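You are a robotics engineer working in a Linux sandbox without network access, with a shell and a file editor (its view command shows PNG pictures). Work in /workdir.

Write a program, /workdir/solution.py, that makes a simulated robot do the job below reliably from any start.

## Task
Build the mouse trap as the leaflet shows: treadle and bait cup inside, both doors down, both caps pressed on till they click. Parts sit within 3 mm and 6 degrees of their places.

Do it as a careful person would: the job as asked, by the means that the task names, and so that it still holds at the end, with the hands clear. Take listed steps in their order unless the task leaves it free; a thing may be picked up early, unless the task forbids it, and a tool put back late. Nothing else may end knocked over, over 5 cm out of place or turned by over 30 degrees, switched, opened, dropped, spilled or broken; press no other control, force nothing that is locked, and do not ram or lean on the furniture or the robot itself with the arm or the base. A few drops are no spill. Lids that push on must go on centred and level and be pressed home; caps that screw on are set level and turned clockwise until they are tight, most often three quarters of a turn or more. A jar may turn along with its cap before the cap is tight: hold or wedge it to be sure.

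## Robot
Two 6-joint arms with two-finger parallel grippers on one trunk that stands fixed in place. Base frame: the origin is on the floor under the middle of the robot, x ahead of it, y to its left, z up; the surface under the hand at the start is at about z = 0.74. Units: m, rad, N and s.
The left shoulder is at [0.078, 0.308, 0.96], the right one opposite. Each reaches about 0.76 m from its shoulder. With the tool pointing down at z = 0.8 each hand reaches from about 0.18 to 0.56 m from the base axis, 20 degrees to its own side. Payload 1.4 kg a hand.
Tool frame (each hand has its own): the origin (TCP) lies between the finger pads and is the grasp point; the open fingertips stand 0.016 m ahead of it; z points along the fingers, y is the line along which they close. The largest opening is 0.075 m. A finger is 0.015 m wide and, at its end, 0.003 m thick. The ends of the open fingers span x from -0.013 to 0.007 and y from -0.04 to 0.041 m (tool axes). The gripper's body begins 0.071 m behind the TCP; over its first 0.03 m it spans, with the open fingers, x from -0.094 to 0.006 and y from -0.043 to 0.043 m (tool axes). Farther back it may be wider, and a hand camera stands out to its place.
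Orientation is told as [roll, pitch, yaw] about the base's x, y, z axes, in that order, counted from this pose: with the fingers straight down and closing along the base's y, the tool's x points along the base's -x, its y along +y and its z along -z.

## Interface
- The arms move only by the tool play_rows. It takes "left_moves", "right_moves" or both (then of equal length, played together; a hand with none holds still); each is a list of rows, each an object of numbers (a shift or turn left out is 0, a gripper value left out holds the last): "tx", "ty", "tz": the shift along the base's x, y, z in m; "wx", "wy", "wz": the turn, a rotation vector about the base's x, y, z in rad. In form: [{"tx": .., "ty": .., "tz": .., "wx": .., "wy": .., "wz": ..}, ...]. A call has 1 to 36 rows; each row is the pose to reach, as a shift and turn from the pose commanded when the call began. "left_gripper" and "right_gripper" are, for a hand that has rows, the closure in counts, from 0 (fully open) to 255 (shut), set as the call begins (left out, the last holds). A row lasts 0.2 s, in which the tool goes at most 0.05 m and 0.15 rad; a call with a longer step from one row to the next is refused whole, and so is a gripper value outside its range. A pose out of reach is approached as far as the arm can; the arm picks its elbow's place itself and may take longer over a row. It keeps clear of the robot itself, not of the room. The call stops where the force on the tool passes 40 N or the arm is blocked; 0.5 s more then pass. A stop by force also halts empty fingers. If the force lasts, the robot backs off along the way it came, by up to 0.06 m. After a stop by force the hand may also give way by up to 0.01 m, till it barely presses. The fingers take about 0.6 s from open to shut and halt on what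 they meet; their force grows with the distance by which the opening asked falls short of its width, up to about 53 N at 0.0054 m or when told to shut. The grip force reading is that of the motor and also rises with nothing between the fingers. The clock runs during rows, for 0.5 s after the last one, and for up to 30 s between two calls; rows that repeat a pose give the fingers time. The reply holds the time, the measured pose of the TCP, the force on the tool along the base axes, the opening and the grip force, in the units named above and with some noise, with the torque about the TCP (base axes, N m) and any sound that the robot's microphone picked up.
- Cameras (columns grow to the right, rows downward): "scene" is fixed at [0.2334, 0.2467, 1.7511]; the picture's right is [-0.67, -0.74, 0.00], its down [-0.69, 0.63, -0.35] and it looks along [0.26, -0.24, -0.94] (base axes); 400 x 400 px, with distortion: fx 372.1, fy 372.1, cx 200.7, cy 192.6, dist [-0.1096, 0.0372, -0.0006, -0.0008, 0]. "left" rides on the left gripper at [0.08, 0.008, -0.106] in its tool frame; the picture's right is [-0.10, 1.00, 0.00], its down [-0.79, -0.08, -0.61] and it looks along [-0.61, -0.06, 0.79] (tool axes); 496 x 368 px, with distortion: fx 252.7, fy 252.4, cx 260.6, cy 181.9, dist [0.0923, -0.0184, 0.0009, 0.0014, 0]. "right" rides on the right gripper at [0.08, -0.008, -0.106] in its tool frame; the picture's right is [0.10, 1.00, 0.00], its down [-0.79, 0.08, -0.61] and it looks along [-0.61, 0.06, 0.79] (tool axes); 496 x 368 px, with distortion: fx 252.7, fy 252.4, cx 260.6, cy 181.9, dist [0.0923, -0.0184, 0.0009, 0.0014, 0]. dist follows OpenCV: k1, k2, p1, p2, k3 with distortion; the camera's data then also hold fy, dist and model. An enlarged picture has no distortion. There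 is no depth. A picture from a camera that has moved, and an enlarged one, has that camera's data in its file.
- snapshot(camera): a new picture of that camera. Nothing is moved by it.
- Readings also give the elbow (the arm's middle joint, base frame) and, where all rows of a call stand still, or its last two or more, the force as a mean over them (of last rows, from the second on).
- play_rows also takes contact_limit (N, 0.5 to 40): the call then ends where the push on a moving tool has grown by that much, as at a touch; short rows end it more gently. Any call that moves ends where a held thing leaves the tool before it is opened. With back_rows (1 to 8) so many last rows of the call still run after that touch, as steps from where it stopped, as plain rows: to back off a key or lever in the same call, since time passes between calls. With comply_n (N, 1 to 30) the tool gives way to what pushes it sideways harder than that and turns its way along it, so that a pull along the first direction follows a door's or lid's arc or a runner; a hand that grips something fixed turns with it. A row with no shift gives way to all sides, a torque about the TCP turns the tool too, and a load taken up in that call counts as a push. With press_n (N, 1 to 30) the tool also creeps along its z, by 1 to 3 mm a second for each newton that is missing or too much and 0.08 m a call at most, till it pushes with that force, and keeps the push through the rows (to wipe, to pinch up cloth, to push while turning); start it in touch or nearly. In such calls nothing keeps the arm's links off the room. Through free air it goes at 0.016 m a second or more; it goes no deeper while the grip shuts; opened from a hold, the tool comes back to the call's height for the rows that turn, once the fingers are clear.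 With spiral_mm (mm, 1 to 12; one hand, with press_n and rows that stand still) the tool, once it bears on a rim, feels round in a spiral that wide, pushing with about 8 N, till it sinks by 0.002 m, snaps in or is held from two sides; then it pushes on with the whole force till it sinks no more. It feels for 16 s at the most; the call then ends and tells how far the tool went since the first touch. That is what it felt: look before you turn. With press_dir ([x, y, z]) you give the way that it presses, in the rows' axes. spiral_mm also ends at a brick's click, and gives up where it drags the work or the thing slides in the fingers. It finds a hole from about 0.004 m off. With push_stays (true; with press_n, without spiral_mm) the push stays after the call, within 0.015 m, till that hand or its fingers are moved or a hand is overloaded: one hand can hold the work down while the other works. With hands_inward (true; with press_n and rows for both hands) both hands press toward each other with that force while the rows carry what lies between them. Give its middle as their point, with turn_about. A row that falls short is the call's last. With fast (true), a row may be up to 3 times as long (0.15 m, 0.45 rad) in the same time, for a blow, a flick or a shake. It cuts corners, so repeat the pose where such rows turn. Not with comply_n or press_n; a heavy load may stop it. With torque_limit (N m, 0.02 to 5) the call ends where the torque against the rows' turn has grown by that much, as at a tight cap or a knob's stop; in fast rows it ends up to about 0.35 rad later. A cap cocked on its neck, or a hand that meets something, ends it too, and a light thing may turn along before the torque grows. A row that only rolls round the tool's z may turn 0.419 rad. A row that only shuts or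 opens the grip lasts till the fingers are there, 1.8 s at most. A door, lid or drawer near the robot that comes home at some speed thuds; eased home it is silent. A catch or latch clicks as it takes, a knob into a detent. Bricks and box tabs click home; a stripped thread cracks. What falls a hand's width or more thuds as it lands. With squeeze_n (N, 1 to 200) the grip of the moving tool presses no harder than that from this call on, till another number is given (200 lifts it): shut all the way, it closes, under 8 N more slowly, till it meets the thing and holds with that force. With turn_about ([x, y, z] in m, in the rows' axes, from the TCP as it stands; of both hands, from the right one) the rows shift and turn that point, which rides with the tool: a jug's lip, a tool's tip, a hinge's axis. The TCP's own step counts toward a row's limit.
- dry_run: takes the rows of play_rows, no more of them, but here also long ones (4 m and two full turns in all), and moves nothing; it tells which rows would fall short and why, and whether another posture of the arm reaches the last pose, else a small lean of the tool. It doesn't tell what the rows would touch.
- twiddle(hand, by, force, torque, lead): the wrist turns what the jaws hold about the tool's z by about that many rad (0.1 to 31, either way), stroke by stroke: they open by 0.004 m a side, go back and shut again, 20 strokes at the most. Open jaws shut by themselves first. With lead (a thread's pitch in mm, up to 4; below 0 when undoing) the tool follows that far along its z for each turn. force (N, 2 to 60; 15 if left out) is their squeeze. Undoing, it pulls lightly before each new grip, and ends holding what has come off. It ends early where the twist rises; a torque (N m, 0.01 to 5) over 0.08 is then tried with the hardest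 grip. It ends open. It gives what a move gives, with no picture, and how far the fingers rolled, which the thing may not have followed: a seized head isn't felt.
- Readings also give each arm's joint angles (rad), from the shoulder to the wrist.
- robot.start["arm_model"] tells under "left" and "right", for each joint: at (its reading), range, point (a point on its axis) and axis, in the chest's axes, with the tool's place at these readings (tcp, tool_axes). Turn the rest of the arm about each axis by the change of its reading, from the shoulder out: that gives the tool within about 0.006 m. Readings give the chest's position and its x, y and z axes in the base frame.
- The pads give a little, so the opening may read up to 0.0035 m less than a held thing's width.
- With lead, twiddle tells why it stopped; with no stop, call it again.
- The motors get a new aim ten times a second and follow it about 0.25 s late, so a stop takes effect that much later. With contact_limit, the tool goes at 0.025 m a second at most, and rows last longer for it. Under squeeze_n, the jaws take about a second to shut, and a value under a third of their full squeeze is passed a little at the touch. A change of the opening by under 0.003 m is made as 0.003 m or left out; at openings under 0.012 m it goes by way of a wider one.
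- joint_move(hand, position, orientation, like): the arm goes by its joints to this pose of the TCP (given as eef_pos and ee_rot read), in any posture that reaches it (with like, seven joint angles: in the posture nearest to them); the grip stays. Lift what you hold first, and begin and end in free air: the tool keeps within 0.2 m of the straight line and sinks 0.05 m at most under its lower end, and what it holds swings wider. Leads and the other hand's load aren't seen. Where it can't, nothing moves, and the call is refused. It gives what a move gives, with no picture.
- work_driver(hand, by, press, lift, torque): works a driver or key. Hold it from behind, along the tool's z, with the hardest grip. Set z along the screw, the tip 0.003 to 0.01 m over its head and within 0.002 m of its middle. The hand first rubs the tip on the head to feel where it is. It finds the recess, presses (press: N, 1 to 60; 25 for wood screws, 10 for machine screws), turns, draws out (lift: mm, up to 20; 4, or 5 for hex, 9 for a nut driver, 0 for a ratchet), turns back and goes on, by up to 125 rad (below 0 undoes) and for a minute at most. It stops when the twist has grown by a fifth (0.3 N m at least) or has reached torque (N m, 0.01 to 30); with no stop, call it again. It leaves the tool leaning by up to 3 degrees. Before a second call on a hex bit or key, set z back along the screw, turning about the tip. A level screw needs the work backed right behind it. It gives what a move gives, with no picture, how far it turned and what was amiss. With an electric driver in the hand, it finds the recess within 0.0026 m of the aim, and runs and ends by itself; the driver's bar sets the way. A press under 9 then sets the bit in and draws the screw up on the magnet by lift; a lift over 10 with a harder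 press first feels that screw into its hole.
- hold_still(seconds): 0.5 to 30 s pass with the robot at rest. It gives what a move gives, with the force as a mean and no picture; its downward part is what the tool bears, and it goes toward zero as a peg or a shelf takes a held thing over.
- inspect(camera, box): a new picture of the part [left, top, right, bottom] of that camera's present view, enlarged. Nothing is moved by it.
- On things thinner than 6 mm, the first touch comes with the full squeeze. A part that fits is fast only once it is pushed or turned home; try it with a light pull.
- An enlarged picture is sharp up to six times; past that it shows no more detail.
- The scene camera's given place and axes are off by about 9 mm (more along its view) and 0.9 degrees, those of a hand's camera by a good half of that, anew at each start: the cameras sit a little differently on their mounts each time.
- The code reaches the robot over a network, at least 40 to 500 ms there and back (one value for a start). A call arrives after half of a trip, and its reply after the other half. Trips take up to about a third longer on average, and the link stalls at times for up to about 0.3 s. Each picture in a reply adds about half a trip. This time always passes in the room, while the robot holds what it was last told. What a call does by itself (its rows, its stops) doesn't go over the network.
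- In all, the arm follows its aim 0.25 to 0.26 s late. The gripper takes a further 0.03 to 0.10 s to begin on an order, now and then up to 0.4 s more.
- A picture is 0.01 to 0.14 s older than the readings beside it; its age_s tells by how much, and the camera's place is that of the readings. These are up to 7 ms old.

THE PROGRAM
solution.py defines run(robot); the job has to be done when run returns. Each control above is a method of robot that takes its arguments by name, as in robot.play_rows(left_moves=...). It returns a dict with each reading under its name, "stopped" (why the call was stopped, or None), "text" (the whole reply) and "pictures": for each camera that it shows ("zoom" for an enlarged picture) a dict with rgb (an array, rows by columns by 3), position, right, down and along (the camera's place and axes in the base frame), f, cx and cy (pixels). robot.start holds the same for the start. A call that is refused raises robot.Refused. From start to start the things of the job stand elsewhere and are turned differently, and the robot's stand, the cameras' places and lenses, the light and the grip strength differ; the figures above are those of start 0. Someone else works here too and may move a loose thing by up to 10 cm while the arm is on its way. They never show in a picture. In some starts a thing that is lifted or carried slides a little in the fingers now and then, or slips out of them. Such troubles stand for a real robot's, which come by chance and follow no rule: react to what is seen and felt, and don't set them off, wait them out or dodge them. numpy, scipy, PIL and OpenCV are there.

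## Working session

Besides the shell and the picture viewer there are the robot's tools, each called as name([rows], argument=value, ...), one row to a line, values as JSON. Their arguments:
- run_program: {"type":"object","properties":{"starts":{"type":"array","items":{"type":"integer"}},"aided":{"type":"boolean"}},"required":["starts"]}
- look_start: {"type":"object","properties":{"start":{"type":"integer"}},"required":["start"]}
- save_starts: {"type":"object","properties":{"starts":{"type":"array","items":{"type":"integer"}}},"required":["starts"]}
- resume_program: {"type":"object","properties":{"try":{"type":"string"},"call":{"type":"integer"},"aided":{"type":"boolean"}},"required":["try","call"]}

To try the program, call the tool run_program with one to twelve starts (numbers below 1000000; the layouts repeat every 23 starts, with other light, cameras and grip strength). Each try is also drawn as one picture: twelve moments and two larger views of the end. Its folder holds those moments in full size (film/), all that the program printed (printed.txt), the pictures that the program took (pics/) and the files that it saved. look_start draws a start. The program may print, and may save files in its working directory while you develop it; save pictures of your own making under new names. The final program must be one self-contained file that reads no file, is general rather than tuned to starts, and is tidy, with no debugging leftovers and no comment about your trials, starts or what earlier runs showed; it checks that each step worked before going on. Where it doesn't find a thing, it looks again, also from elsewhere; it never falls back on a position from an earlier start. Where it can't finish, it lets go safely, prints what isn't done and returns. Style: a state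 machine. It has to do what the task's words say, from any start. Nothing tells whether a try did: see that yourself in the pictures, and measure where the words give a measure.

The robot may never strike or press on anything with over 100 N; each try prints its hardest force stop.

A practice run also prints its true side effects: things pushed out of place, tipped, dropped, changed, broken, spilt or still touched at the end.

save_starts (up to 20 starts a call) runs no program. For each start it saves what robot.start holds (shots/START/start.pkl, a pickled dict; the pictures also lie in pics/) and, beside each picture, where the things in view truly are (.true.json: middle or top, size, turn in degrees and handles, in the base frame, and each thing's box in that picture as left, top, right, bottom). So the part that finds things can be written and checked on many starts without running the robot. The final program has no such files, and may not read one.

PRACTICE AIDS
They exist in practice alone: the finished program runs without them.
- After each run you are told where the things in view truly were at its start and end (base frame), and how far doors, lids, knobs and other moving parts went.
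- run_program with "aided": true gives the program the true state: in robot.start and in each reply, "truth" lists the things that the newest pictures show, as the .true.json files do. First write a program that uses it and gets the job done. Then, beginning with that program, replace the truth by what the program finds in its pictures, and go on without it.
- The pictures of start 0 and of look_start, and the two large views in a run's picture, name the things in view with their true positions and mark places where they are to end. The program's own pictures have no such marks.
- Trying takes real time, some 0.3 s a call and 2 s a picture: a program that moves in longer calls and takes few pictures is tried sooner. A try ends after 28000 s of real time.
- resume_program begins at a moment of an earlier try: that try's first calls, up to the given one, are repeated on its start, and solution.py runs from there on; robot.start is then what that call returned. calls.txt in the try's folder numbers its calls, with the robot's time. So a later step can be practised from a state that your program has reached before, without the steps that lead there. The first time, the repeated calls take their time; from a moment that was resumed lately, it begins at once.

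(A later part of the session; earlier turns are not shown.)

```bash
cd /workdir && cat src/c_vis.py src/d_rig.py src/e_kinds.py
```

```text
# ---------------------------------------------------------------- measuring in pictures

def sample(image, uv):
    return cv2.remap(image, uv[..., 0].astype(np.float32), uv[..., 1].astype(np.float32), cv2.INTER_LINEAR,
                     borderMode=cv2.BORDER_REPLICATE)


class View:
    """A picture without distortion. T is the camera's pose as the robot reports it."""

    def __init__(self, picture):
        self.rgb, self.f = picture["rgb"], picture["f"]
        self.centre = np.array([picture["cx"], picture["cy"]]) - 0.5
        self.size = np.array(self.rgb.shape[1::-1])
        if "dist" in picture:
            K = np.array([[self.f, 0, self.centre[0]], [0, self.f, self.centre[1]], [0, 0, 1]])
            lens = K.copy()
            lens[1, 1] = picture["fy"]
            self.rgb = cv2.undistort(self.rgb, lens, np.array(picture["dist"], float), None, K)
        u, _, vt = np.linalg.svd(np.array([picture["right"], picture["down"], picture["along"]]).T)
        self.T = pose(u @ vt, picture["position"])
        self.tone = np.sqrt(self.rgb.astype(np.float32) + 6)
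        self.blind = np.zeros(self.rgb.shape[:2], np.uint8)
        self.cache = {}

    def pixels(self, points):
        return self.centre + self.f * points[..., :2] / np.maximum(points[..., 2:], 1e-3)

    def rays(self, uv):
        uv = np.asarray(uv, float)
        return np.concatenate([(uv - self.centre) / self.f, np.ones(uv.shape[:-1] + (1,))], -1)

    def shows(self, uv, margin=0):
        return (uv >= margin).all(-1) & (uv <= self.size - 1 - margin).all(-1)

    def tints(self, blur):
        """Redness, blueness and lightness of each pixel."""
        if ("tints", blur) not in self.cache:
            light = np.log(cv2.GaussianBlur(self.rgb.astype(np.float32), (0, 0), blur) + 8)
            self.cache["tints", blur] = cv2.transform(light, np.array([[3, -3, 0], [0, -3, 3], [1, 1, 1]]) / 3)
        return self.cache["tints", blur]

    def smooth(self, blur):
        if blur not in self.cache:
            self.cache[blur] = cv2.GaussianBlur(self.tone, (0, 0), blur)
        return self.cache[blur]

    def field(self, blur):
        """Edge direction, as a doubled angle, times a strength that saturates."""
        if ("field", blur) not in self.cache:
            gx, gy = (cv2.Sobel(self.smooth(1.0), -1, 1 - k, k) / 8 for k in (0, 1))
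            xx, yy, xy = (gx * gx).sum(2), (gy * gy).sum(2), (gx * gy).sum(2)
            F = np.dstack([xx - yy, 2 * xy]) / (xx + yy + 0.03)[..., None]
            self.cache["field", blur] = cv2.GaussianBlur(F, (0, 0), blur) * max(1.0, blur / 1.5)
        return self.cache["field", blur]


def outline(view, shape, T, screens=()):
    """The visible edge points of a shape at pose T in the camera's frame.

    screens lists (shape, pose, grow) of what may hide it. Returns each point's index, place in the shape,
    pixel, normal in the picture and the colour cue that holds across it.
    """
    eye = inv(T)[:3, 3]
    P, facing, rim, side = shape.contour(eye)
    C = apply(T, P)
    uv = view.pixels(C)
    i = np.flatnonzero(facing & (C[:, 2] > 0.02) & view.shows(uv, 3))
    i = i[view.blind[uv[i, 1].astype(int), uv[i, 0].astype(int)] == 0]
    sharp = P + shape.radius * (shape.n1 + shape.n2)
    if shape.opaque:
        i = i[~shape.hides(eye, sharp[i] + 0.5 * MM * unit(eye - sharp[i]), -0.1 * MM)]
    for other, at, grow in screens:
        back, rays = inv(at), unit(C[i])
        near = np.linalg.norm(np.cross(rays, apply(at, other.middle)), axis=1) < other.size / 2 + grow
        near[near] = other.hides(back[:3, 3], apply(back, C[i[near]] - (0.5 * MM + 2 * grow) * rays[near]), grow)
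        i = i[~near]
    along = view.pixels(C[i] + 1e-4 * shape.tangent[i] @ T[:3, :3].T) - uv[i]
    long = np.linalg.norm(along, axis=1) > 0.25e-4 * view.f / C[i, 2]
    i, along = i[long], unit(along[long])
    normal = np.c_[along[:, 1], -along[:, 0]]
    outward = view.pixels(C[i] + 1e-4 * side[i] @ T[:3, :3].T) - uv[i]
    normal *= np.where((outward * normal).sum(1) < 0, -1, 1)[:, None]
    cue = shape.cues[i] * rim[i, None]
    if shape.one_colour and shape.opaque:
        beside = sharp[i] + 0.7 * MM * side[i]
        cue[shape.hides(eye, beside + 0.3 * unit(beside - eye))] = 0
    return i, P[i], uv[i], normal, cue


def crossings(view, uv, normal, cue, width):
    """The four strongest edges that cross each normal near its point: offsets in pixels and strengths."""
    blur = 0.7 if width < 2 else 1.2 if width < 5 else 2.0
    step = max(0.5, blur / 2)
    count = int((2.5 * width + 1) / step) + 2
    s = step * np.arange(-count, count + 1)
    line, along = uv[:, None] + s[:, None] * normal[:, None], np.c_[-normal[:, 1], normal[:, 0]][:, None]
    a, b, c = (sample(view.smooth(blur), line + k * 1.5 * blur * along) for k in (-1, 0, 1))
    profile = (a + b + c) / 3
    slope = np.linalg.norm(profile[:, 2:] - profile[:, :-2], axis=2) / (2 * step)
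    before, mid, after = slope[:, :-2], slope[:, 1:-1], slope[:, 2:]
    askew = np.linalg.norm(c - a, axis=2)[:, 2:-2] / (3 * blur)
    level = mid * max(blur, 1.0)
    power = level ** 2 / (level ** 2 + 0.15 ** 2) * (1 + 0.1 * np.minimum(level, 2)) / 1.2
    power *= (mid > before) & (mid >= after) & (askew < 0.6 * mid)
    change = np.log(profile[:, :-4] / profile[:, 4:])
    power *= np.clip(1 + 6 * (change * cue[:, None]).sum(2) / (np.linalg.norm(change, axis=2) + 0.01), 0.2, 1)
    offset = s[2:-2] + step * np.clip(0.5 * (before - after) / np.minimum(before - 2 * mid + after, -1e-6), -0.5, 0.5)
    best = np.argsort(-power, axis=1)[:, :4]
    return np.take_along_axis(offset, best, 1), np.take_along_axis(power, best, 1)


def slopes(view, T, P, normal):
    """How each point moves along its normal with a small motion of the shape in its own frame."""
    C = apply(T, P)
    g = np.c_[normal, -(normal * C[:, :2]).sum(1) / C[:, 2]] * (view.f / C[:, 2:]) @ T[:3, :3]
    return np.c_[g, np.cross(P, g)]


class Match:
    """A fitted pose, its information matrix, the share of edge points that agree, and their number."""

    def __init__(self, T, information, quality, count):
        self.T, self.information, self.quality, self.count = T, information, quality, count


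def fit(views, shape, T, prior, screens=(), widths=(4, 2.5, 1.5, 1), mean=None):
    """Moves pose T till the shape's edges lie on those of the pictures, held to mean by the prior."""
    mean = T if mean is None else mean
    for width in widths:
        found = []
        for view in views:
            i, P, uv, normal, cue = outline(view, shape, T, screens)
            if len(i):
                offset, power = crossings(view, uv, normal, cue, width)
                found.append((view, P, normal, (uv * normal).sum(1)[:, None] + offset, power, shape.weight[i]))
        if not found:
            return Match(T, prior, 0.0, 0)
        for _ in range(5):
            H, b, agree, count = prior.copy(), -prior @ log6(inv(mean) @ T), 0.0, 0.0
            for view, P, normal, goal, power, weight in found:
                error = goal - (view.pixels(apply(T, P)) * normal).sum(1)[:, None]
                like = power * np.exp(-0.5 * (error / width) ** 2)
                share = like / (like.sum(1, keepdims=True) + 0.15) * weight[:, None] / (2 * width ** 2)
                J = slopes(view, T, P, normal)
                H += J.T @ (J * share.sum(1)[:, None])
                b += J.T @ (share * error).sum(1)
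                agree += weight @ (power * np.exp(-0.5 * (error / 1.2) ** 2)).max(1)
                count += weight.sum()
            T = T @ exp6(np.linalg.solve(H, b))
    return Match(T, H, agree / count, count)


def window(image, low, high):
    """The part of an image between two pixels, black beyond its border."""
    M = np.array([[1, 0, -low[0]], [0, 1, -low[1]]], float)
    return cv2.warpAffine(image, M, (int(high[0] - low[0]), int(high[1] - low[1])), flags=cv2.INTER_NEAREST)


def slide(view, shape, T, reach, screens=(), blur=2.0):
    """The best shift of a shape in the picture within reach pixels, and how well the edges agree there."""
    i, _, uv, n, _ = outline(view, shape, T, screens)
    if len(i) < 8:
        return np.zeros(2), 0.0
    reach, p = int(reach), np.rint(uv).astype(int)
    low, high, weight = p.min(0), p.max(0) + 1, shape.weight[i] / shape.weight[i].sum()
    kernel = np.zeros((high[1] - low[1], high[0] - low[0], 2), np.float32)
    np.add.at(kernel, (p[:, 1] - low[1], p[:, 0] - low[0]),
              np.c_[n[:, 0] ** 2 - n[:, 1] ** 2, 2 * n[:, 0] * n[:, 1]] * weight[:, None])
    score = cv2.matchTemplate(window(view.field(blur), low - reach, high + reach), kernel, cv2.TM_CCORR)
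    _, best, _, at = cv2.minMaxLoc(score)
    return np.array(at, float) - reach, best


def swung(view, shape, T, offset):
    """Pose T swung about the camera so that the shape moves by offset in the picture."""
    uv = np.clip(view.pixels(apply(T, shape.points.mean(0))), 0, view.size)
    return exp6(np.r_[0, 0, 0, np.cross(unit(view.rays(uv)), unit(view.rays(uv + offset)))]) @ T


def glided(view, shape, T, offset, normal):
    """Pose T moved in the plane with that normal so that the shape moves by offset in the picture."""
    middle = apply(T, shape.points.mean(0))
    ray = view.rays(view.pixels(middle) + offset)
    return shift(*(ray * (normal @ middle) / (normal @ ray) - middle)) @ T



def stitched(whole, tiles, scale=2.4):
    """One sharp view made of enlarged tiles, each brought to the exposure of the whole picture."""
    coarse = View(whole)
    big = dict(tiles[0], f=scale * coarse.f, cx=scale * whole["cx"] + 50, cy=scale * whole["cy"] + 50)
    size = tuple(int(scale * n) + 100 for n in coarse.size)

    def spread(rgb, f, cx, cy):
        k = big["f"] / f
        M = np.array([[k, 0, big["cx"] - 0.5 - k * (cx - 0.5)], [0, k, big["cy"] - 0.5 - k * (cy - 0.5)]])
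        return cv2.warpAffine(rgb.astype(np.float32), M, size)

    ground = spread(coarse.rgb, coarse.f, whole["cx"], whole["cy"])
    total, weight = 1e-3 * ground, np.full(ground.shape[:2], 1e-3, np.float32)
    for tile in tiles:
        lens = tile["f"], tile["cx"], tile["cy"]
        fade = np.outer(*(np.minimum(np.arange(n), np.arange(n)[::-1]) for n in tile["rgb"].shape[:2]))
        rgb, fade = spread(tile["rgb"], *lens), spread(fade, *lens)
        a, b = (image[::4, ::4][fade[::4, ::4] > 0] for image in (ground, rgb))
        both = (np.minimum(a, b).min(1) > 20) & (np.maximum(a, b).max(1) < 240)
        if both.any():
            total += fade[..., None] * cv2.transform(rgb, np.diag(np.median(a[both] / b[both], axis=0)))
            weight += fade
    view = View(dict(big, rgb=np.clip(total / weight[..., None], 0, 255).astype(np.uint8)))
    view.blind[weight < 1] = 1
    return view


def silhouette(view, solids, T, low=(0, 0), size=None):
    """Mask of solids, given by their corners, at pose T in the camera's frame, in a window that begins at low."""
    mask = np.zeros((view.size if size is None else size)[::-1], np.uint8)
    for corners in solids:
        C = apply(T, corners)
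        if C[:, 2].max() > 0.01:
            uv = np.clip(view.pixels(C) - low, -2e4, 2e4)
            cv2.fillConvexPoly(mask, cv2.convexHull(np.rint(8 * uv).astype(np.int32)), 1, 8, 3)
    return mask

# ---------------------------------------------------------------- calibration

def camera_mount(name):
    s = SIDE[name]
    u, _, vt = np.linalg.svd([[-0.0975 * s, -0.787, -0.6092], [0.9952, -0.0771 * s, -0.0596 * s], [0, -0.6121, 0.7908]])
    return pose(u @ vt, (0.08, 0.008 * s, -0.106))


class Calibration:
    """A Kalman filter over each arm's joint offsets, sag and camera mount, the scene camera and the board."""
    ARM, SCENE, BOARD = {"left": 0, "right": 18}, slice(36, 42), slice(42, 48)
    PLAY = np.array([2.5, 1.5, 1.5, 2.0, 2.0, 2.0]) * 1e-3

    def __init__(self, scene):
        arm = np.r_[[0.04] * 6, 0, 0.002, 0.003, 0.006, 0.015, 0, 4 * MM, 4 * MM, 6 * MM, [0.5 * DEG] * 3]
        self.P = np.diag(np.r_[arm, arm, 7 * MM, 7 * MM, 12 * MM, [0.8 * DEG] * 3, np.zeros(6)] ** 2)
        self.x = np.zeros(48)
        self.x[[7, 8, 9, 10]] = self.x[[25, 26, 27, 28]] = 0.001, 0.003, 0.008, 0.025
        self.given = {"scene": scene, "board": np.eye(4), **{name: camera_mount(name) for name in SIDE}}

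    def offsets(self, name):
        return self.x[self.ARM[name]:][:6]

    def error(self, name, q):
        return self.offsets(name) + self.x[self.ARM[name]:][6:12] * gravity_load(name, q)

    def mount(self, name):
        return self.given[name] @ exp6(self.x[self.ARM[name]:][12:18])

    def scene(self):
        return self.given["scene"] @ exp6(self.x[self.SCENE])

    def board(self):
        return self.given["board"] @ exp6(self.x[self.BOARD])

    def set_board(self, T, doubt):
        self.given["board"] = T
        self.x[self.BOARD] = self.P[self.BOARD] = self.P[:, self.BOARD] = 0
        self.loosen_board(doubt)

    def loosen_board(self, doubt):
        self.P[self.BOARD, self.BOARD] += np.diag(np.array([1, 1, 0, 0, 0, 8]) * doubt) ** 2

    def expect(self, measure, name=None):
        """A pose that follows from the state, how it changes with the state, and its covariance."""
        T, J = measure(), np.zeros((6, 48))
        for k in np.flatnonzero(np.diag(self.P)):
            self.x[k] += 1e-6
            D = inv(T) @ measure()
            self.x[k] -= 1e-6
            J[:, k] = D[[0, 1, 2, 2, 0, 1], [3, 3, 3, 1, 2, 0]] / 1e-6
        S = J @ self.P @ J.T + np.linalg.inv(belief(0.15, 0.05))
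        if name:
            play = J[:, self.ARM[name]:][:, :6] * self.PLAY
            S += play @ play.T
        return T, J, S

    def absorb(self, expected, match):
        """Takes in a fit that was made with the expected pose and covariance as its prior."""
        T, J, S = expected
        gain = self.P @ J.T @ np.linalg.inv(S)
        self.x += gain @ log6(inv(T) @ match.T)
        self.P -= gain @ (S - np.linalg.inv(match.information)) @ gain.T
        self.P = (self.P + self.P.T) / 2


# ---------------------------------------------------------------- one arm

OPEN = 0.075
REST = np.array([0, -0.5, 2.1, 1.25, np.pi / 2, 0])


class Trouble(Exception):
    """Something keeps the present step from going on."""


class Hand:
    """An arm with its gripper and camera.

    q and aim are the joint angles as read and as commanded, and lag is how far the one trails the other. load is
    the thing in the fingers, hold its pose in the tool frame, and held the mean and prior for measuring that pose.
    """

    def __init__(self, robot, name, calibration):
        self.robot, self.name, self.calibration = robot, name, calibration
        self.lens = View(robot.start["pictures"][name])
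        self.read(robot.start)
        self.aim, self.lag = self.q.copy(), np.zeros(6)
        self.load = self.hold = self.held = None

    def read(self, reply):
        self.q = np.delete(reply[self.name + "_joint angles"], 2)
        self.width = reply[self.name + "_width"]
        self.text = reply.get("text", "")

    def joints(self):
        return self.q + self.calibration.error(self.name, self.q)

    def tool(self):
        return forward(self.name, self.joints())

    def mount(self):
        return self.calibration.mount(self.name)

    def camera(self):
        return self.tool() @ self.mount()

    def command(self, q):
        """What to command for the joints to come to stand at q."""
        return q - self.calibration.error(self.name, q - self.calibration.error(self.name, q)) + self.lag

    def allows(self, q):
        return within_limits(q, 0.1, 0.75) & within_limits(q - self.calibration.offsets(self.name), 0.1, 0.6)

    def strain(self, T):
        """How awkward tool poses are for this arm; infinite where it cannot take them."""
        q = inverse(self.name, T)
        cost = ((np.maximum(1.3 - q[..., 2], 0) / 0.55) ** 2 + 0.5 * (q[..., 3] / 1.45) ** 8
                + 0.5 * (q[..., 4] - np.pi / 2) ** 2 + 0.7 * (q[..., 5] / 1.95) ** 6)
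        return np.where(self.allows(q), cost, np.inf)

    def play(self, aims, **options):
        """Commands the joint angles one row after the other; tells whether all rows were played."""
        for k in range(0, len(aims), 36):
            start, rows = forward(self.name, self.aim), []
            for T in forward(self.name, np.array(aims[k:k + 36])):
                step = np.r_[T[:3, 3] - start[:3, 3], Rotation.from_matrix(T[:3, :3] @ start[:3, :3].T).as_rotvec()]
                rows.append(dict(zip(("tx", "ty", "tz", "wx", "wy", "wz"), step.tolist())))
            reply = self.robot.play_rows(**{self.name + "_moves": rows}, **options)
            self.read(reply)
            self.aim = self.q.copy() if reply["stopped"] else np.array(aims[k:k + 36][-1])
            if reply["stopped"]:
                return False
        return True

    def steps(self, aims, stride):
        """The way through these commanded joint angles, cut into rows that go no farther than stride."""
        if not np.isfinite(aims).all():
            raise Trouble("a pose is out of reach")
        rows = [self.aim]
        for aim in aims:
            way = forward(self.name, np.linspace(rows[-1], aim, 7))
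            longest = max(max(d / stride, a / min(0.12, 5 * stride)) for d, a in map(gap, way, way[1:]))
            rows += list(np.linspace(rows[-1], aim, int(6 * longest) + 2)[1:])
        return rows[1:]

    def follow(self, way, stride, **options):
        return self.play(self.steps([self.command(q) for q in way], stride), **options)

    def line(self, T):
        """Joint angles along the straight way from the present tool pose to T."""
        start = self.tool()
        shares = np.linspace(0, 1, int(gap(start, T)[0] / (10 * MM)) + 2)[1:]
        return [inverse(self.name, blend(start, T, share)) for share in shares]

    def settle(self, T):
        """Comes to T from a little above, each joint always from the same side, so that friction acts alike."""
        q = inverse(self.name, T)
        up = 3 * (q - inverse(self.name, shift(z=-5 * MM) @ T))
        back, aim = np.where(np.abs(up) > 0.016, up, np.where(up < -0.003, -0.016, 0.016)), self.command(q)
        if not self.play(self.steps([aim + back], 0.015) + [aim + back * k / 3 for k in (3, 2, 1, 0)]):
            raise Trouble("the hand met something")
        self.lag = self.aim - self.q

    def grip(self, width, squeeze=200):
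        counts = round(255 * (1 - np.clip(width, 0, OPEN) / OPEN))
        self.play([self.aim] * 7, squeeze_n=squeeze, **{self.name + "_gripper": counts})

    def picture(self, points=None, margin=0):
        """A picture that frames these world points with a margin in pixels, or else the whole view."""
        size = self.lens.size
        middle, span = size / 2, size
        if points is not None:
            uv = np.clip(self.lens.pixels(apply(inv(self.camera()), points)), 0, size)
            span = size * np.clip(((np.ptp(uv, axis=0) + 2 * margin) / size).max(), 0.42, 1)
            middle = np.clip((uv.min(0) + uv.max(0)) / 2, span / 2, size - span / 2)
        box = np.r_[middle - span / 2, middle + span / 2].round().astype(int).tolist()
        return View(self.robot.inspect(camera=self.name, box=box)["pictures"]["zoom"])


# ---------------------------------------------------------------- the things of the job

PAD = shift(-1.5 * MM, 0, 8 * MM)
LEANS = (-36, -15, 0, 12, 24, 36, 46, 54, 62)


class Grip:
    """A way to hold a spot of that width. G is the tool's pose in the thing's frame; cost tells how awkward it is.

    after is the grip that it becomes when the closing fingers turn the thing into line with them.
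    """

    def __init__(self, G, width, cost=0.0, after=None):
        self.G, self.width, self.cost, self.after = G, width, cost, after or self


def grips(point, yaws, width, cost=0.0, leans=LEANS):
    """Grips from above. point is (x, y, height of the fingertips); lengths in mm, angles in degrees."""
    found = []
    for yaw in yaws:
        for lean in leans:
            G = tool_pose(np.array(point) * MM, yaw * DEG, lean * DEG) @ inv(PAD)
            tips = apply(G, gripper_shape(0).corners[0])[:, 2].min()
            found.append(Grip(shift(z=point[2] * MM - tips) @ G, width * MM, cost + ((lean - 8) / 40) ** 2))
    return found


def skewed(straight, tilts=(), twists=(), follows=True):
    """These grips and, for more reach, the same tilted sideways or twisted about the upright by so many degrees."""
    found = list(straight)
    for grip in straight:
        frame = flat(*(grip.G @ PAD)[:3, 3], np.arctan2(-grip.G[0, 1], grip.G[1, 1]))
        for axis, angle in [(0, tilt) for tilt in tilts] + [(2, twist) for twist in twists]:
            found += [Grip(frame @ turn(axis, sign * angle * DEG) @ inv(frame) @ grip.G, grip.width,
                           grip.cost + 0.8 + angle / 30, grip if follows or axis else None) for sign in (-1, 1)]
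    return found


@lru_cache(maxsize=None)
def snug(shape, grip):
    """The least opening at which the gripper comes straight up off a thing that it holds by this grip."""
    for opening in np.arange(grip.width + 2 * MM, OPEN, 3 * MM):
        if all(apart(gripper_shape(opening), shift(z=dz) @ grip.G, shape, np.eye(4), 0) for dz in (0, 0.007, 0.016)):
            return opening - 2 * MM
    return np.inf


class Look:
    """Redness, blueness and lightness against the table's, their spread, and the solids that have this colour.

    A highlight takes the colour up to the share gloss of the way to white.
    """

    def __init__(self, colour, spread, gloss=0.0, solids=slice(None)):
        self.colour, self.spread, self.gloss, self.solids = np.float32(colour), np.float32(spread), gloss, solids


class Kind:
    """A sort of thing. It is the same folds times in a turn, and its origin rests that many mm above the table."""

    def __init__(self, name, shape, count=0, folds=1, look=None, holds=(), rest=0.0, squeeze=200, berth=4.0):
        self.name, self.shape, self.count, self.folds, self.look, self.grips = name, shape, count, folds, look, holds
        self.rest, self.squeeze, self.berth = TABLE_Z + rest * MM, squeeze, berth * MM
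        self.turns, self.round = turn(2, np.arange(folds) * 2 * np.pi / folds), folds > 2
        self.patch = shape.corners[look.solids] if look else None


FRAME = Kind("robot's frame", frame_shape())
RACK = Kind("door rack", rack_shape())
LEAFLET = Kind("leaflet", leaflet_shape(), 1, 1, Look((-0.2, 0.22, 0.6), (0.06, 0.1, 0.25), 0, slice(1)), berth=15)
BOARD = Kind("board", board_shape(), 1, 1, Look((-0.08, -0.03, 0.44), (0.06, 0.09, 0.15), 0.5, slice(1)),
             [grip for y in (-POST_Y, POST_Y) for grip in grips((0, y, 42), range(0, 360, 30), 6, 0, (5, 30, 50))],
             rest=BOARD_TOP, berth=2.5)
DOOR = Kind("door", door_shape(), 2, 2, Look((0.72, 0.1, -0.15), (0.2, 0.2, 0.35), 0.4, slice(1, 2)),
            grips((0, 0, 86), [90], 12.2) + grips((0, 0, 86), [0], 39.2, 0.2), rest=6)
GUIDE = Kind("guide", guide_shape(), 2, 2, Look((-0.8, -0.13, -0.5), (0.13, 0.15, 0.3), 0.8),
             skewed(grips((0, 0, 57), [90], 16) + grips((0, -22, 57), [90], 16, 0.5, LEANS[-3:]), [12], [25, 40]))
TREADLE = Kind("treadle", treadle_shape(), 1, 1, Look((-0.09, -0.7, 0.3), (0.1, 0.22, 0.3), 0.4, slice(2)),
               skewed(grips((1.5, 0, 10), [0, 180], 3.6) + grips((1.5, 0, 17), [0, 180], 3.6, 0.3, LEANS[-3:]), [], [25])
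               + grips((1.5, 0, 10), [90, 270], 20.5, 0.3) + grips((1.5, 0, 17), [90, 270], 20.5, 0.6, LEANS[-3:]))
CUP = Kind("cup", cup_shape(), 1, 24, Look((-0.5, 0.7, -0.4), (0.16, 0.18, 0.35), 0.4),
           grips((0, 0, 10), [0], 24), squeeze=20)
TUNNEL = Kind("tunnel", tunnel_shape(), 1, 2, Look((-0.19, 0.19, 0.04), (0.07, 0.08, 0.2), 0.3),
              skewed([grip for x in (-52, -35, -18, 18, 35) for grip in grips((x, 0, 36), [0], 56, (x / 60) ** 2)], [9, 17]))
HANDLE = Kind("handle", handle_shape(), 1, 2, Look((-0.25, 0.26, 0.25), (0.07, 0.09, 0.25), 1, slice(1)),
              skewed(grips((0, 0, 21), [90], 12.9), [20, 35, 50], [25], follows=False) + grips((0, 0, 13), [0], 47.9, 0.6))
CAP = Kind("cap", cap_shape(), 2, 24, Look((-0.17, 0.19, -0.8), (0.08, 0.1, 0.3), 0.3), grips((0, 0, 2.5), [0], 15))
PARTS = DOOR, GUIDE, TREADLE, CUP, TUNNEL, HANDLE, CAP


class Seat:
    """A part's place on the board, in mm. The part is lined up gate mm above it, just clear of what it meets."""

    def __init__(self, kind, place, gate):
        self.kind, self.T, self.gate = kind, shift(*np.array(place) * MM), gate * MM


LEAFLET_STEPS = ([Seat(TREADLE, (FORK_X - AXLE_X, 0, 0), 12.5), Seat(CUP, (RING_X, 0, 0), 10.5)]
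                 + [Seat(GUIDE, (x, 0, 0), 14.5) for x in (-GUIDE_X, GUIDE_X)]
                 + [Seat(TUNNEL, (0, 0, 0), GUIDE_TOP + 3.5)]
                 + [Seat(DOOR, (x, 0, 0), GUIDE_TOP + 3.5) for x in (-GUIDE_X, GUIDE_X)]
                 + [Seat(HANDLE, (0, 0, TUNNEL_TOP), POST_TOP - TUNNEL_TOP + 3.5)]
                 + [Seat(CAP, (0, y, TUNNEL_TOP + PLATE_TOP), 13.5) for y in (-POST_Y, POST_Y)])


class Thing:
    """A thing at world pose T. Once it is built in, it has a seat, and local is its pose on the board."""

    def __init__(self, kind, T):
        self.kind, self.shape, self.T, self.seat, self.local = kind, kind.shape, T, None, None
```

```bash
cd /workdir && cat src/f_find.py src/g_world.py src/h_plan.py
```

```text
# ---------------------------------------------------------------- finding things

WOOD_SPREAD, WHITE = np.float32([0.06, 0.065, 0.28]), np.float32([-0.24, 0.27, 0.75])


def commonest_brown(colours):
    colours = colours[::len(colours) // 4000 + 1]
    trials = colours[::len(colours) // 80 + 1]
    alike = np.linalg.norm((trials[:, None] - colours) / WOOD_SPREAD, axis=2) < 1.2
    best = np.argmax(alike.sum(1) * np.clip(trials[:, 0] / 0.15, 0.05, 1))
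    return np.median(colours[np.linalg.norm((colours - trials[best]) / WOOD_SPREAD, axis=1) < 2], axis=0)


class Table:
    """The rectangle round all of the table top that was seen. Its own x points away from the robot."""

    def __init__(self):
        self.cells = np.zeros((0, 2), np.float32)

    def take_in(self, view, camera):
        x, y = np.mgrid[0:1.2:0.005, -1:1:0.005]
        points = apply(inv(camera), np.dstack([x, y, np.full(x.shape, TABLE_Z)]))
        uv = view.pixels(points)
        colours, seen = sample(view.tints(1.0), uv), view.shows(uv) & (points[..., 2] > 0)
        wood = commonest_brown(colours[seen & (x > 0.25) & (np.hypot(x, y) < 0.8)])
        top = np.uint8(seen & (np.linalg.norm((colours - wood) / WOOD_SPREAD, axis=2) < 2.8))
        top = cv2.morphologyEx(top, cv2.MORPH_OPEN, np.ones((7, 7)))
        _, labels, stats, _ = cv2.connectedComponentsWithStats(cv2.dilate(top, np.ones((9, 9))))
        self.include(np.dstack([x, y])[(labels == 1 + np.argmax(stats[1:, 4])) & (top > 0)])

    def include(self, cells):
        self.cells = cv2.convexHull(np.float32(np.vstack([self.cells, cells])))[:, 0]
        yaws = np.arange(-90, 90) * DEG
        spans = np.ptp(self.cells @ [np.cos(yaws), np.sin(yaws)], axis=0)
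        self.T = turn(2, yaws[np.argmin(spans * np.roll(spans, 90) + 0.01 * spans)])
        self.low, self.high = (self.cells @ self.T[:2, :2]).min(0), (self.cells @ self.T[:2, :2]).max(0)

    def inside(self, points):
        """How far points lie within the front edge, and within the other three, where walls stand."""
        u, v = np.moveaxis(points[..., :2] @ self.T[:2, :2], -1, 0)
        return u - self.low[0], np.minimum(self.high[0] - u, np.minimum(v - self.low[1], self.high[1] - v))


def on_table(T, mm, degrees, slack=1.5):
    """Prior for a thing at world pose T that may be elsewhere on the table, but hardly above it or tilted."""
    upright = carried(pose(T[:3, :3]))
    return upright.T @ belief((mm, mm, slack), (0.4 * slack, 0.4 * slack, degrees)) @ upright


class Sight:
    """A view of the table from a camera whose pose is known, to be searched for things."""

    def __init__(self, view, camera, table, known=()):
        self.view, self.camera, self.back, self.table = view, camera, inv(camera), table
        self.covered, self.screens, self.maps = view.blind.copy(), [], {}
        for thing in known:
            self.cover(thing.shape, thing.T)
        uv = np.dstack(np.meshgrid(*(np.arange(0, n, 4) for n in view.size)))
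        ground = self.ground(uv, TABLE_Z)
        top = (np.minimum(*table.inside(ground)) > 0) & (self.covered[::4, ::4] == 0)
        self.wood = commonest_brown(view.tints(1.0)[::4, ::4][top]) if top.sum() > 50 else None
        self.scale = view.f / np.median(apply(self.back, ground[top])[:, 2]) if top.any() else view.f
        over = [np.minimum(*table.inside(self.ground(uv, TABLE_Z + z))) > -0.02 for z in (0, 0.09)]
        self.over = cv2.resize(np.uint8(over[0] | over[1]), view.size.tolist(), interpolation=cv2.INTER_NEAREST)

    def ground(self, uv, z):
        """Where the rays of these pixels come down to height z."""
        rays = self.view.rays(uv) @ self.camera[:3, :3].T
        return self.camera[:3, 3] + rays * (z - self.camera[2, 3]) / np.minimum(rays[..., 2:], -1e-3)

    def cover(self, shape, T):
        self.covered |= cv2.dilate(silhouette(self.view, shape.corners, self.back @ T), np.ones((3, 3)))
        self.screens.append((shape, self.back @ T, 0.5 * MM))

    def evidence(self, kind, gloss):
        """For each pixel: near 1 for the kind's colour, near -1 for the table's, 0 where something covers it."""
        if (kind, gloss) not in self.maps:
            colours = self.view.tints(round(2.5 * MM * self.scale) + 1 if kind is TUNNEL else 1.0) - self.wood
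            off, shine = ((colour - kind.look.colour) / kind.look.spread for colour in (colours, WHITE))
            if gloss:
                off -= np.clip(cv2.transform(off, shine[None]) / (shine @ shine), 0, gloss)[..., None] * shine
            own, wood = (np.exp(-0.5 * cv2.transform(d * d, np.ones((1, 3)))) for d in (off, colours / WOOD_SPREAD))
            self.maps[kind, gloss] = (own - wood - 0.004) / (own + wood + 0.012) * (kind is LEAFLET or self.over)
        return self.maps[kind, gloss] * (1 - self.covered)

    def shade(self, kind, T, evidence, reach):
        """Slides the kind's coloured patch over the evidence; returns its best score and the pose there."""
        C = apply(self.back @ T, np.vstack(kind.patch))
        uv = self.view.pixels(C)
        if C[:, 2].min() < 0.03 or np.ptp(uv, axis=0).max() > 2 * self.view.size[0]:
            return 0.0, T
        step = int(np.ptp(uv, axis=0).max() / 60) + 1
        low, size = uv.min(0).astype(int) - 3 * step, (np.ptp(uv, axis=0).astype(int) // step + 7) * step
        reach = (int(reach) // step + 1) * step
        mask, around = (cv2.resize(np.float32(image), None, fx=1 / step, fy=1 / step, interpolation=cv2.INTER_AREA)
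                        for image in (silhouette(self.view, kind.patch, self.back @ T, low, size),
                                      window(evidence, low - reach, low + size + reach)))
        rim = cv2.dilate(mask, np.ones((7, 7))) - cv2.dilate(mask, np.ones((3, 3)))
        score = (cv2.matchTemplate(around, mask / (mask.sum() + 1), cv2.TM_CCORR)
                 - cv2.matchTemplate(np.maximum(around, 0), 0.7 * rim / (rim.sum() + 1), cv2.TM_CCORR))
        _, best, _, at = cv2.minMaxLoc(score)
        return best, self.moved(T, apply(self.camera, C.mean(0)), step * np.array(at) - reach)

    def moved(self, T, point, offset):
        """Pose T slid over the table so that a point of it moves by offset in the picture."""
        return shift(*(self.ground(self.view.pixels(apply(self.back, point)) + offset, point[2]) - point)) @ T

    def spots(self, kind, evidence):
        """Patches of the kind's colour over the table, likeliest first: where they lie and their size in pixels."""
        corners, found = np.vstack(kind.patch), []
        _, _, stats, centres = cv2.connectedComponentsWithStats(cv2.dilate(np.uint8(evidence > 0.4), np.ones((3, 3))))
        for (x, y, w, h, area), centre in zip(stats[1:], centres[1:]):
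            if area < 25:
                continue
            place = self.ground(centre, kind.rest + corners[:, 2].mean())
            full = np.sort(np.ptp(corners, axis=0))[1:].prod() * (self.view.f / apply(self.back, place)[2]) ** 2
            if min(self.table.inside(place)) > -0.04 and area > 0.08 * full:
                mass = np.maximum(evidence[y:y + h, x:x + w], 0).sum()
                found.append((min(mass / full, 1) / max(area / full / 3, 1), place, max(w, h)))
        return [spot[1:] for spot in sorted(found, key=lambda spot: -spot[0])[:6]]

    def judge(self, kind, T, evidence):
        """Lays the kind's edges on the picture near pose T; returns how well edges and colour agree, and the pose."""
        view, shape = self.view, kind.shape
        offset, _ = slide(view, shape, self.back @ T, (3 * MM + 0.04 * shape.size) * self.scale + 2, self.screens, 1.5)
        T = self.moved(T, apply(T, shape.points.mean(0)), offset)
        match = fit([view], shape, self.back @ T, on_table(T, 5, 1 if kind.round else 6), self.screens, (4, 2.5, 1.5))
        T = self.camera @ match.T
        colour = self.shade(kind, T, evidence, 0)[0]
        return (match.quality * min(1, match.count / 12) + 0.5 * colour) * (colour > 0.1), T

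    def guesses(self, kind, place, extent, evidence):
        """The poses in which the kind's patch covers a spot best."""
        yaws = [0] if kind.round else np.arange(0, 360 / kind.folds, 10) * DEG
        if kind is LEAFLET:
            yaws = yaw_of(self.table.T) + np.arange(-130, -40, 10) * DEG
        reach, middle = max(extent / 2, 0.3 * kind.shape.size * self.scale), np.vstack(kind.patch).mean(0)
        tried = [self.shade(kind, flat(*place[:2], kind.rest, yaw) @ shift(*-middle[:2]), evidence, reach)
                 for yaw in yaws]
        scores = np.array([score for score, _ in tried])
        peaks = (scores >= np.maximum(np.roll(scores, 1), np.roll(scores, -1))) & (scores > max(0.08, scores.max() / 2))
        return [self.shade(kind, tried[k][1], evidence, reach / 3)[1] for k in np.argsort(-scores) if peaks[k]][:4]

    def bare(self, thing):
        """Whether the bare table shows where this thing should be."""
        kind = thing.kind
        if self.wood is None:
            return False
        evidence, T = self.evidence(kind, kind.look.gloss), thing.T
        return self.shade(kind, T, evidence, 0)[0] < -0.5 and self.shade(kind, T, evidence, 8 * MM * self.scale)[0] < 0

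    def search(self, kind):
        """The pose of the likeliest thing of this kind that is not yet covered, or None."""
        best = 0.76, None
        for gloss in sorted({0, kind.look.gloss}) if self.wood is not None else ():
            evidence = self.evidence(kind, gloss)
            for place, extent in self.spots(kind, evidence):
                judged = [self.judge(kind, T, evidence) for T in self.guesses(kind, place, extent, evidence)]
                best = max([best] + judged, key=lambda one: one[0])
                if best[0] > 1.0:
                    return best[1]
        return best[1]


def blind_arm(view, camera, name, q):
    """Marks where an arm stands in another camera's view."""
    gripper = silhouette(view, gripper_shape(OPEN).corners, inv(camera) @ forward(name, q))
    view.blind |= cv2.dilate(gripper, np.ones((15, 15)))
    for centre, radius in zip(apply(inv(camera), balls(name, q)), RADII[:ARM_BALLS]):
        if centre[2] > radius:
            size = radius * view.f * np.linalg.norm(centre) / centre[2] ** 2
            cv2.circle(view.blind, np.rint(view.pixels(centre)).astype(int).tolist(), int(size), 1, -1)


# ---------------------------------------------------------------- what stands where

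SAFE_Z = TABLE_Z + 0.11
TUCKED = np.array([-0.15, 1.75, 1.2])


def lowest(shape, T):
    return (shape.hull @ T[2, :3]).min() + T[2, 3]


def arms_apart(name, q, other, other_q):
    distances = np.linalg.norm(balls(name, q)[..., None, :] - balls(other, other_q), axis=-1)
    return (distances - RADII - RADII[:, None]).min() > 0.025


class World:
    """The table and all that is known to stand on it. ghosts are false sightings."""

    def __init__(self):
        self.table, self.frame, self.ghosts = Table(), Thing(FRAME, np.eye(4)), []
        self.things, self.board = [self.frame], None

    def of(self, *kinds):
        return [thing for thing in self.things if thing.kind in kinds]

    def loose(self, *kinds):
        return [thing for thing in self.of(*kinds or PARTS) if not thing.seat]

    def assembly(self):
        return [self.board] + [thing for thing in self.things if thing.seat]

    def with_riders(self, thing):
        return self.assembly() if thing is self.board else [thing]

    def open_seats(self):
        return [seat for seat in LEAFLET_STEPS if all(thing.seat is not seat for thing in self.things)]

    def add(self, kind, T):
        thing = Thing(kind, T)
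        self.things.append(thing)
        if kind is BOARD:
            self.board = thing
        if kind in PARTS:
            self.table.include(T[:2, 3] + 0.08 * unit(T[:2, 3]))
        return thing

    def put_board(self, T):
        self.board.T = T
        for thing in self.assembly()[1:]:
            thing.T = T @ thing.local

    def in_way(self, name, q, bodies, skip=(), margin=0.0):
        """The things that the arm at q comes too near to. bodies are (shape, pose in the tool frame), gripper first.

        The table and the walls count as the robot's frame, which cannot be moved either.
        """
        tool, centres, radii = forward(name, q), balls(name, q)[:ARM_BALLS], RADII[:ARM_BALLS] + margin
        bodies = [(shape, tool @ at) for shape, at in bodies]
        corners = np.vstack([apply(T, shape.hull) for shape, T in bodies])
        if (corners[:, 2].min() < TABLE_Z + margin or apply(tool, bodies[0][0].corners[-1])[:, 2].min() < TABLE_Z + 0.008
                or self.table.inside(corners)[1].min() < 0.02 or (self.table.inside(centres)[1] < radii).any()):
            return [self.frame]
        return [thing for thing in self.things if thing not in skip and (
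            any(not apart(shape, T, thing.shape, thing.T, margin + thing.kind.berth) for shape, T in bodies)
            or thing is not self.frame and (thing.shape.distance(apply(inv(thing.T), centres)) < radii).any())]

    def route(self, hand, goal, other):
        """Joint angles to pass on a clear way from the arm's present ones to the goal, or None."""
        start, name = hand.joints(), hand.name
        bodies = [(gripper_shape(hand.width), np.eye(4))] + ([(hand.load.shape, hand.hold)] if hand.load else [])
        skip = self.with_riders(hand.load) if hand.load else []
        floor = TABLE_Z if hand.load and hand.load.kind is BOARD else SAFE_Z - 0.025
        ends = [forward(name, q) for q in (start, goal)]
        floor = min([floor] + [lowest(shape, T @ at) - 0.005 for shape, at in bodies for T in ends])

        def clear(q):
            T = forward(name, q)
            margin = min(0.016, 0.2 * min(np.linalg.norm(T[:3, 3] - end[:3, 3]) for end in ends) - 0.003)
            return (min(lowest(shape, T @ at) for shape, at in bodies) > floor
                    and arms_apart(name, q, other.name, other.joints()) and not self.in_way(name, q, bodies, skip, margin))

        for share in (0, 0.1, 0.2, 0.4, 0.7, 1):
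            way = np.array([start, start, goal, goal])
            way[1:3, 1:4] += share * (TUCKED - way[1:3, 1:4])
            if all(clear(q) for a, b in zip(way, way[1:])
                   for q in np.linspace(a, b, int((np.abs(b - a) * [2, 2, 2, 1, 1, 0.6]).max() / 0.1) + 2)[1:]):
                return way[1:] if share else way[3:]
        return None

    def room(self, shape, poses, others):
        """How far a shape at each of these poses stays from the others and from the table's edges, seen from above."""
        cell, corner = 0.004, np.array([-0.1, -1.0])
        cells = np.dstack(np.mgrid[:325, :500]) * cell + corner
        free = np.uint8(np.minimum(*self.table.inside(cells)) > 0.01)
        for other in others:
            for corners in other.shape.corners:
                ij = np.int32(np.rint((apply(other.T, corners)[:, :2] - corner) / cell))
                cv2.fillConvexPoly(free, cv2.convexHull(ij[:, ::-1].copy()), 0)
        distance = cv2.distanceTransform(free, cv2.DIST_L2, 5) * cell
        counts = ((shape.high - shape.low) / 0.02).astype(int) + 2
        foot = np.stack(np.meshgrid(*map(np.linspace, shape.low[:2], shape.high[:2], counts[:2]))).reshape(2, -1)
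        ij = np.rint((poses[:, :2, :2] @ foot + poses[:, :2, 3:] - corner[:, None]) / cell).astype(int)
        return distance[ij[:, 0].clip(0, 324), ij[:, 1].clip(0, 499)].min(1)


# ---------------------------------------------------------------- planning

DETOUR = 2.5


def way_up(hand, tool, rise, height, slant):
    """Joint angles from a tool pose up by height, or None.

    Above rise the hand backs off by that share of its lean, and it may be drawn in to stay in reach.
    """
    inward, way = unit((arm_base(hand.name) - tool[:3, 3]) * [1, 1, 0]), []
    back = -slant * tool[:3, 2] * [1, 1, 0] / max(-tool[2, 2], 0.6)
    for dz in np.r_[np.linspace(0, rise, int(rise / 0.025) + 2), np.linspace(rise, height, 5)[1:]]:
        pulls = np.arange(0, 0.1 if dz > rise else 0.001, 0.005)
        q = inverse(hand.name, np.array([shift(*(pull * inward + (dz - rise) * (dz > rise) * back + dz * Z)) @ tool
                                         for pull in pulls]))
        if not hand.allows(q).any():
            return None
        way.append(q[np.argmax(hand.allows(q))])
    return way


def rise_at(kind, seat=None):
    """How far a thing has to go straight up to be well clear of where it stands."""
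    return seat.gate + 0.02 if seat else 0.04 if kind is DOOR else 0.02


class Hold:
    """A hand holding a thing at pose T by a grip.

    opening is that of the fingers before or after, way leads up from there, and blockers are in the way.
    """

    def __init__(self, hand, thing, grip, T, seat, opening, way, blockers):
        self.hand, self.thing, self.grip, self.T, self.seat = hand, thing, grip, T, seat
        self.opening, self.way, self.blockers, self.cost = opening, way, blockers, grip.cost + DETOUR * len(blockers)


class Planner:
    """Chooses the next thing to move, as a pair of holds: where it is taken and where it is put."""

    def __init__(self, world, hands):
        self.world, self.hands = world, hands
        self.failed, self.board_moves = [], 0

    def strains(self, hand, kind, poses, grip, seat=None):
        """The strain of holding a thing at each pose, in each of its like turns."""
        tools = poses[..., None, :, :] @ kind.turns @ grip.G
        return np.maximum(hand.strain(tools), hand.strain(shift(z=rise_at(kind, seat)) @ tools))

    def hidden(self, hold):
        """The share of the held thing that other things hide from the hand's camera, just above its place."""
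        thing, T = hold.thing, shift(z=hold.seat.gate - 0.004 if hold.seat else 0.004) @ hold.T
        points = apply(T, thing.shape.points[::len(thing.shape.points) // 20 + 1])
        eye, hidden = (T @ hold.grip.G @ hold.hand.mount())[:3, 3], np.zeros(len(points), bool)
        for other in self.world.things:
            if other is not thing and other.kind is not RACK and np.linalg.norm(other.T[:2, 3] - T[:2, 3]) < 0.2:
                hidden |= other.shape.hides(apply(inv(other.T), eye), apply(inv(other.T), points))
        return hidden.mean()

    def hold_at(self, hand, thing, grip, T, seat):
        """The hold on the thing at just this pose; None if it is out of reach or something fixed is in the way."""
        world, tool, rise = self.world, T @ grip.G, rise_at(thing.kind, seat)
        least = snug(thing.shape, grip)
        if least > OPEN - 7 * MM:
            return None
        opening = np.clip(least + (10 if seat else 19) * MM, 13 * MM, OPEN)
        gripper, movable = gripper_shape(opening), set(world.loose()) - set(world.of(DOOR))
        skip = world.with_riders(thing) if hand.load is thing or gap(T, thing.T)[0] > MM else [thing]
        height = max(rise + 0.01, SAFE_Z - min(lowest(gripper, tool), lowest(thing.shape, T)))
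        swung_to = tool @ inv(grip.after.G)
        found = []
        for slant in (0.7, 0):
            way = way_up(hand, tool, rise, height, slant)
            if way is None:
                continue
            hit = {one for q in way for one in world.in_way(hand.name, q, [(gripper, np.eye(4))], skip, -MM * bool(seat))}
            hit |= {one for one in world.things if grip.after is not grip and one is not thing
                    and not apart(thing.shape, swung_to, one.shape, one.T, 2 * MM)}
            if hit <= movable:
                found.append(Hold(hand, thing, grip, T, seat, opening, way, [one for one in world.things if one in hit]))
                if not hit:
                    break
        return min(found, key=lambda hold: hold.cost, default=None)

    def hold(self, hand, thing, grip, T, seat=None):
        """The best hold with this hand and grip on the thing at pose T or a like one, or None."""
        strains, best = self.strains(hand, thing.kind, T, grip, seat), None
        for k in np.argsort(strains)[:12]:
            if strains[k] + grip.cost >= (best.cost - 0.1 if best else np.inf):
                break
            hold = self.hold_at(hand, thing, grip, T @ thing.kind.turns[k], seat)
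            if hold:
                apart_from = [gap(tool, hold.T @ grip.G) for one, tool in self.failed if one is hand]
                hold.cost += strains[k] + 3 * self.hidden(hold) + sum(d < 0.02 and a < 0.15 for d, a in apart_from)
                best = hold if not best or hold.cost < best.cost else best
        return best

    def holds(self, thing, T, seat=None, slack=2.2):
        """The holds on the thing at pose T that are within slack of the best one, best first."""
        tries = [(self.strains(hand, thing.kind, T, grip, seat).min() + grip.cost, hand, grip)
                 for hand in self.hands for grip in thing.kind.grips if not seat or grip.after is grip]
        found, best = [], np.inf
        for least, hand, grip in sorted(tries, key=lambda one: one[0]):
            if least >= best + slack:
                break
            hold = self.hold(hand, thing, grip, T, seat)
            if hold:
                found, best = found + [hold], min(best, hold.cost)
        return sorted(found, key=lambda hold: hold.cost)

    def spots(self, kind, yaws):
        """Poses all over the table."""
        x, y, yaw = np.meshgrid(np.arange(0.2, 0.72, 0.025), np.arange(-0.6, 0.6, 0.025), yaws)
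        poses = turn(2, yaw.ravel())
        poses[:, :3, 3] = np.c_[x.ravel(), y.ravel(), np.full(x.size, kind.rest)]
        return poses[np.minimum(*self.world.table.inside(poses[:, :3, 3])) > 0.04]

    def set_down(self, picks, onward=(), reserved=()):
        """The best of the picks with a hold on a free spot from which one of the onward holds can follow."""
        thing, best = picks[0].thing, (np.inf, None, None)
        kind, world, picks, onward = thing.kind, self.world, picks[:8], (onward or picks)[:8]
        spots = self.spots(kind, [0] if kind.round else np.arange(0, 360 / kind.folds, 30) * DEG)
        room = world.room(kind.shape, spots, [one for one in world.things + list(reserved) if one is not thing])
        spots, room = spots[room > 0.025], room[room > 0.025]
        crowd = 12 * np.maximum(0.11 - room, 0) + 0.5 * np.linalg.norm(spots[:, :2, 3] - thing.T[:2, 3], axis=1)
        there, on = (np.array([hold.cost + self.strains(hold.hand, kind, spots, hold.grip.after).min(1)
                               + hold.grip.after.cost for hold in holds]) for holds in (picks, onward))
        estimates = crowd + there.min(0) + on.min(0)
        for n in np.argsort(estimates)[:200]:
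            if estimates[n] >= best[0] - 0.2:
                break
            pick, last = picks[np.argmin(there[:, n])], onward[np.argmin(on[:, n])]
            place = self.hold(pick.hand, thing, pick.grip.after, spots[n])
            again = place and not place.blockers and self.hold(last.hand, thing, last.grip.after, spots[n])
            if again:
                best = min(best, (crowd[n] + pick.cost + place.cost + again.cost + last.cost, pick, place),
                           key=lambda option: option[0])
        return best

    def cleared(self, pick, place, depth=2):
        """The move itself, or the one that first takes a loose thing out of its way."""
        for hold in (pick, place):
            if hold.blockers:
                space = Thing(Kind("hand", gripper_shape(hold.opening)), hold.T @ hold.grip.G)
                return self.aside(hold.blockers[0], [space], depth)
        return pick, place

    def aside(self, thing, reserved, depth=2):
        picks = self.holds(thing, thing.T)
        _, pick, place = self.set_down(picks, (), reserved) if picks and depth else (None, None, None)
        return pick and self.cleared(pick, place, depth - 1)

    def part_move(self, seat):
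        """The next move that brings a part to this seat, or nearer to it; None if there is none."""
        options, things = [], self.world.loose(seat.kind)
        for thing in things:
            T = self.world.board.T @ seat.T
            picks = self.holds(thing, thing.T, None, np.inf if seat.kind is DOOR else 2.2)
            places = self.holds(thing, T, seat, np.inf if seat.kind is DOOR else 2.2)
            direct = [(pick.cost + place.cost, pick, place) for pick in picks for place in places
                      if pick.hand is place.hand and pick.grip.after is place.grip]
            options += direct
            if picks and places and seat.kind is not DOOR and all(option[0] > DETOUR + 0.5 for option in direct):
                cost, pick, place = self.set_down(picks, places)
                options += [(cost + DETOUR, pick, place)] if pick else []
        moves = (self.cleared(pick, place) for _, pick, place in sorted(options, key=lambda option: option[0])[:4])
        return next(filter(None, moves), None)

    def board_costs(self, poses):
        """An estimate of how awkward the rest of the work is with the board at each of these poses."""
        total = np.zeros(len(poses))
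        for seat in self.world.open_seats():
            kind, best = seat.kind, np.full(len(poses), 12.0)
            if kind not in (GUIDE, TUNNEL, DOOR, HANDLE):
                continue
            starts = np.array([thing.T for thing in self.world.loose(kind)])
            for hand in self.hands:
                for grip in kind.grips:
                    if grip.after is grip and grip.cost < 1.15:
                        pick = self.strains(hand, kind, starts, grip).min(1).mean() + grip.cost
                        pick = pick if kind is DOOR else min(pick, DETOUR + 1)
                        place = self.strains(hand, kind, poses @ seat.T, grip, seat).min(1) + grip.cost
                        best = np.minimum(best, pick + 1.5 * place)
            total += best
        return total

    def board_move(self, worth):
        """A move that brings the board to a place that is better by more than worth, or makes room there."""
        world, board = self.world, self.world.board
        now = self.board_costs(board.T[None])[0] - worth
        if now < 0 or self.board_moves > 2:
            return None
        spots = self.spots(BOARD, yaw_of(board.T) + np.arange(-90, 91, 15) * DEG)
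        spots = spots[np.hypot(spots[:, 0, 3], spots[:, 1, 3]) < 0.58]
        spots = spots[world.room(board.shape, spots, world.of(FRAME, RACK, LEAFLET)) > 0.02]
        costs = (self.board_costs(spots) + 3 * np.linalg.norm(spots[:, :2, 3] - board.T[:2, 3], axis=1)
                 + np.array([abs(yaw_of(inv(board.T) @ T)) for T in spots]))
        spots, costs, loose = spots[costs < now], costs[costs < now], world.loose()
        room = np.array([world.room(board.shape, spots, [thing]) for thing in loose])
        costs += np.where(room < 0.014, DETOUR, 15 * np.maximum(0.035 - room, 0)).sum(0)
        picks = self.holds(board, board.T, None, 1.2) if (costs < now).any() else []
        for n in np.argsort(costs)[:40 if picks else 0]:
            if costs[n] >= now:
                break
            usable = [(pick.cost + self.strains(pick.hand, BOARD, spots[n], pick.grip)[0], pick)
                      for pick in picks]
            for cost, pick in sorted(usable, key=lambda option: option[0])[:3]:
                place = self.hold(pick.hand, board, pick.grip, spots[n])
                if place:
                    crowding = [thing for thing, distance in zip(loose, room[:, n]) if distance < 0.014]
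                    move = self.aside(crowding[0], [Thing(BOARD, spots[n])]) if crowding else self.cleared(pick, place)
                    if move:
                        return move
        return None

    def next_move(self):
        seat = self.world.open_seats()[0]
        bare = len(self.world.assembly()) == 1
        return (bare and self.board_move(DETOUR) or self.part_move(seat)
                or not any(thing.seat for thing in self.world.of(TUNNEL)) and self.board_move(0.5) or None)
```

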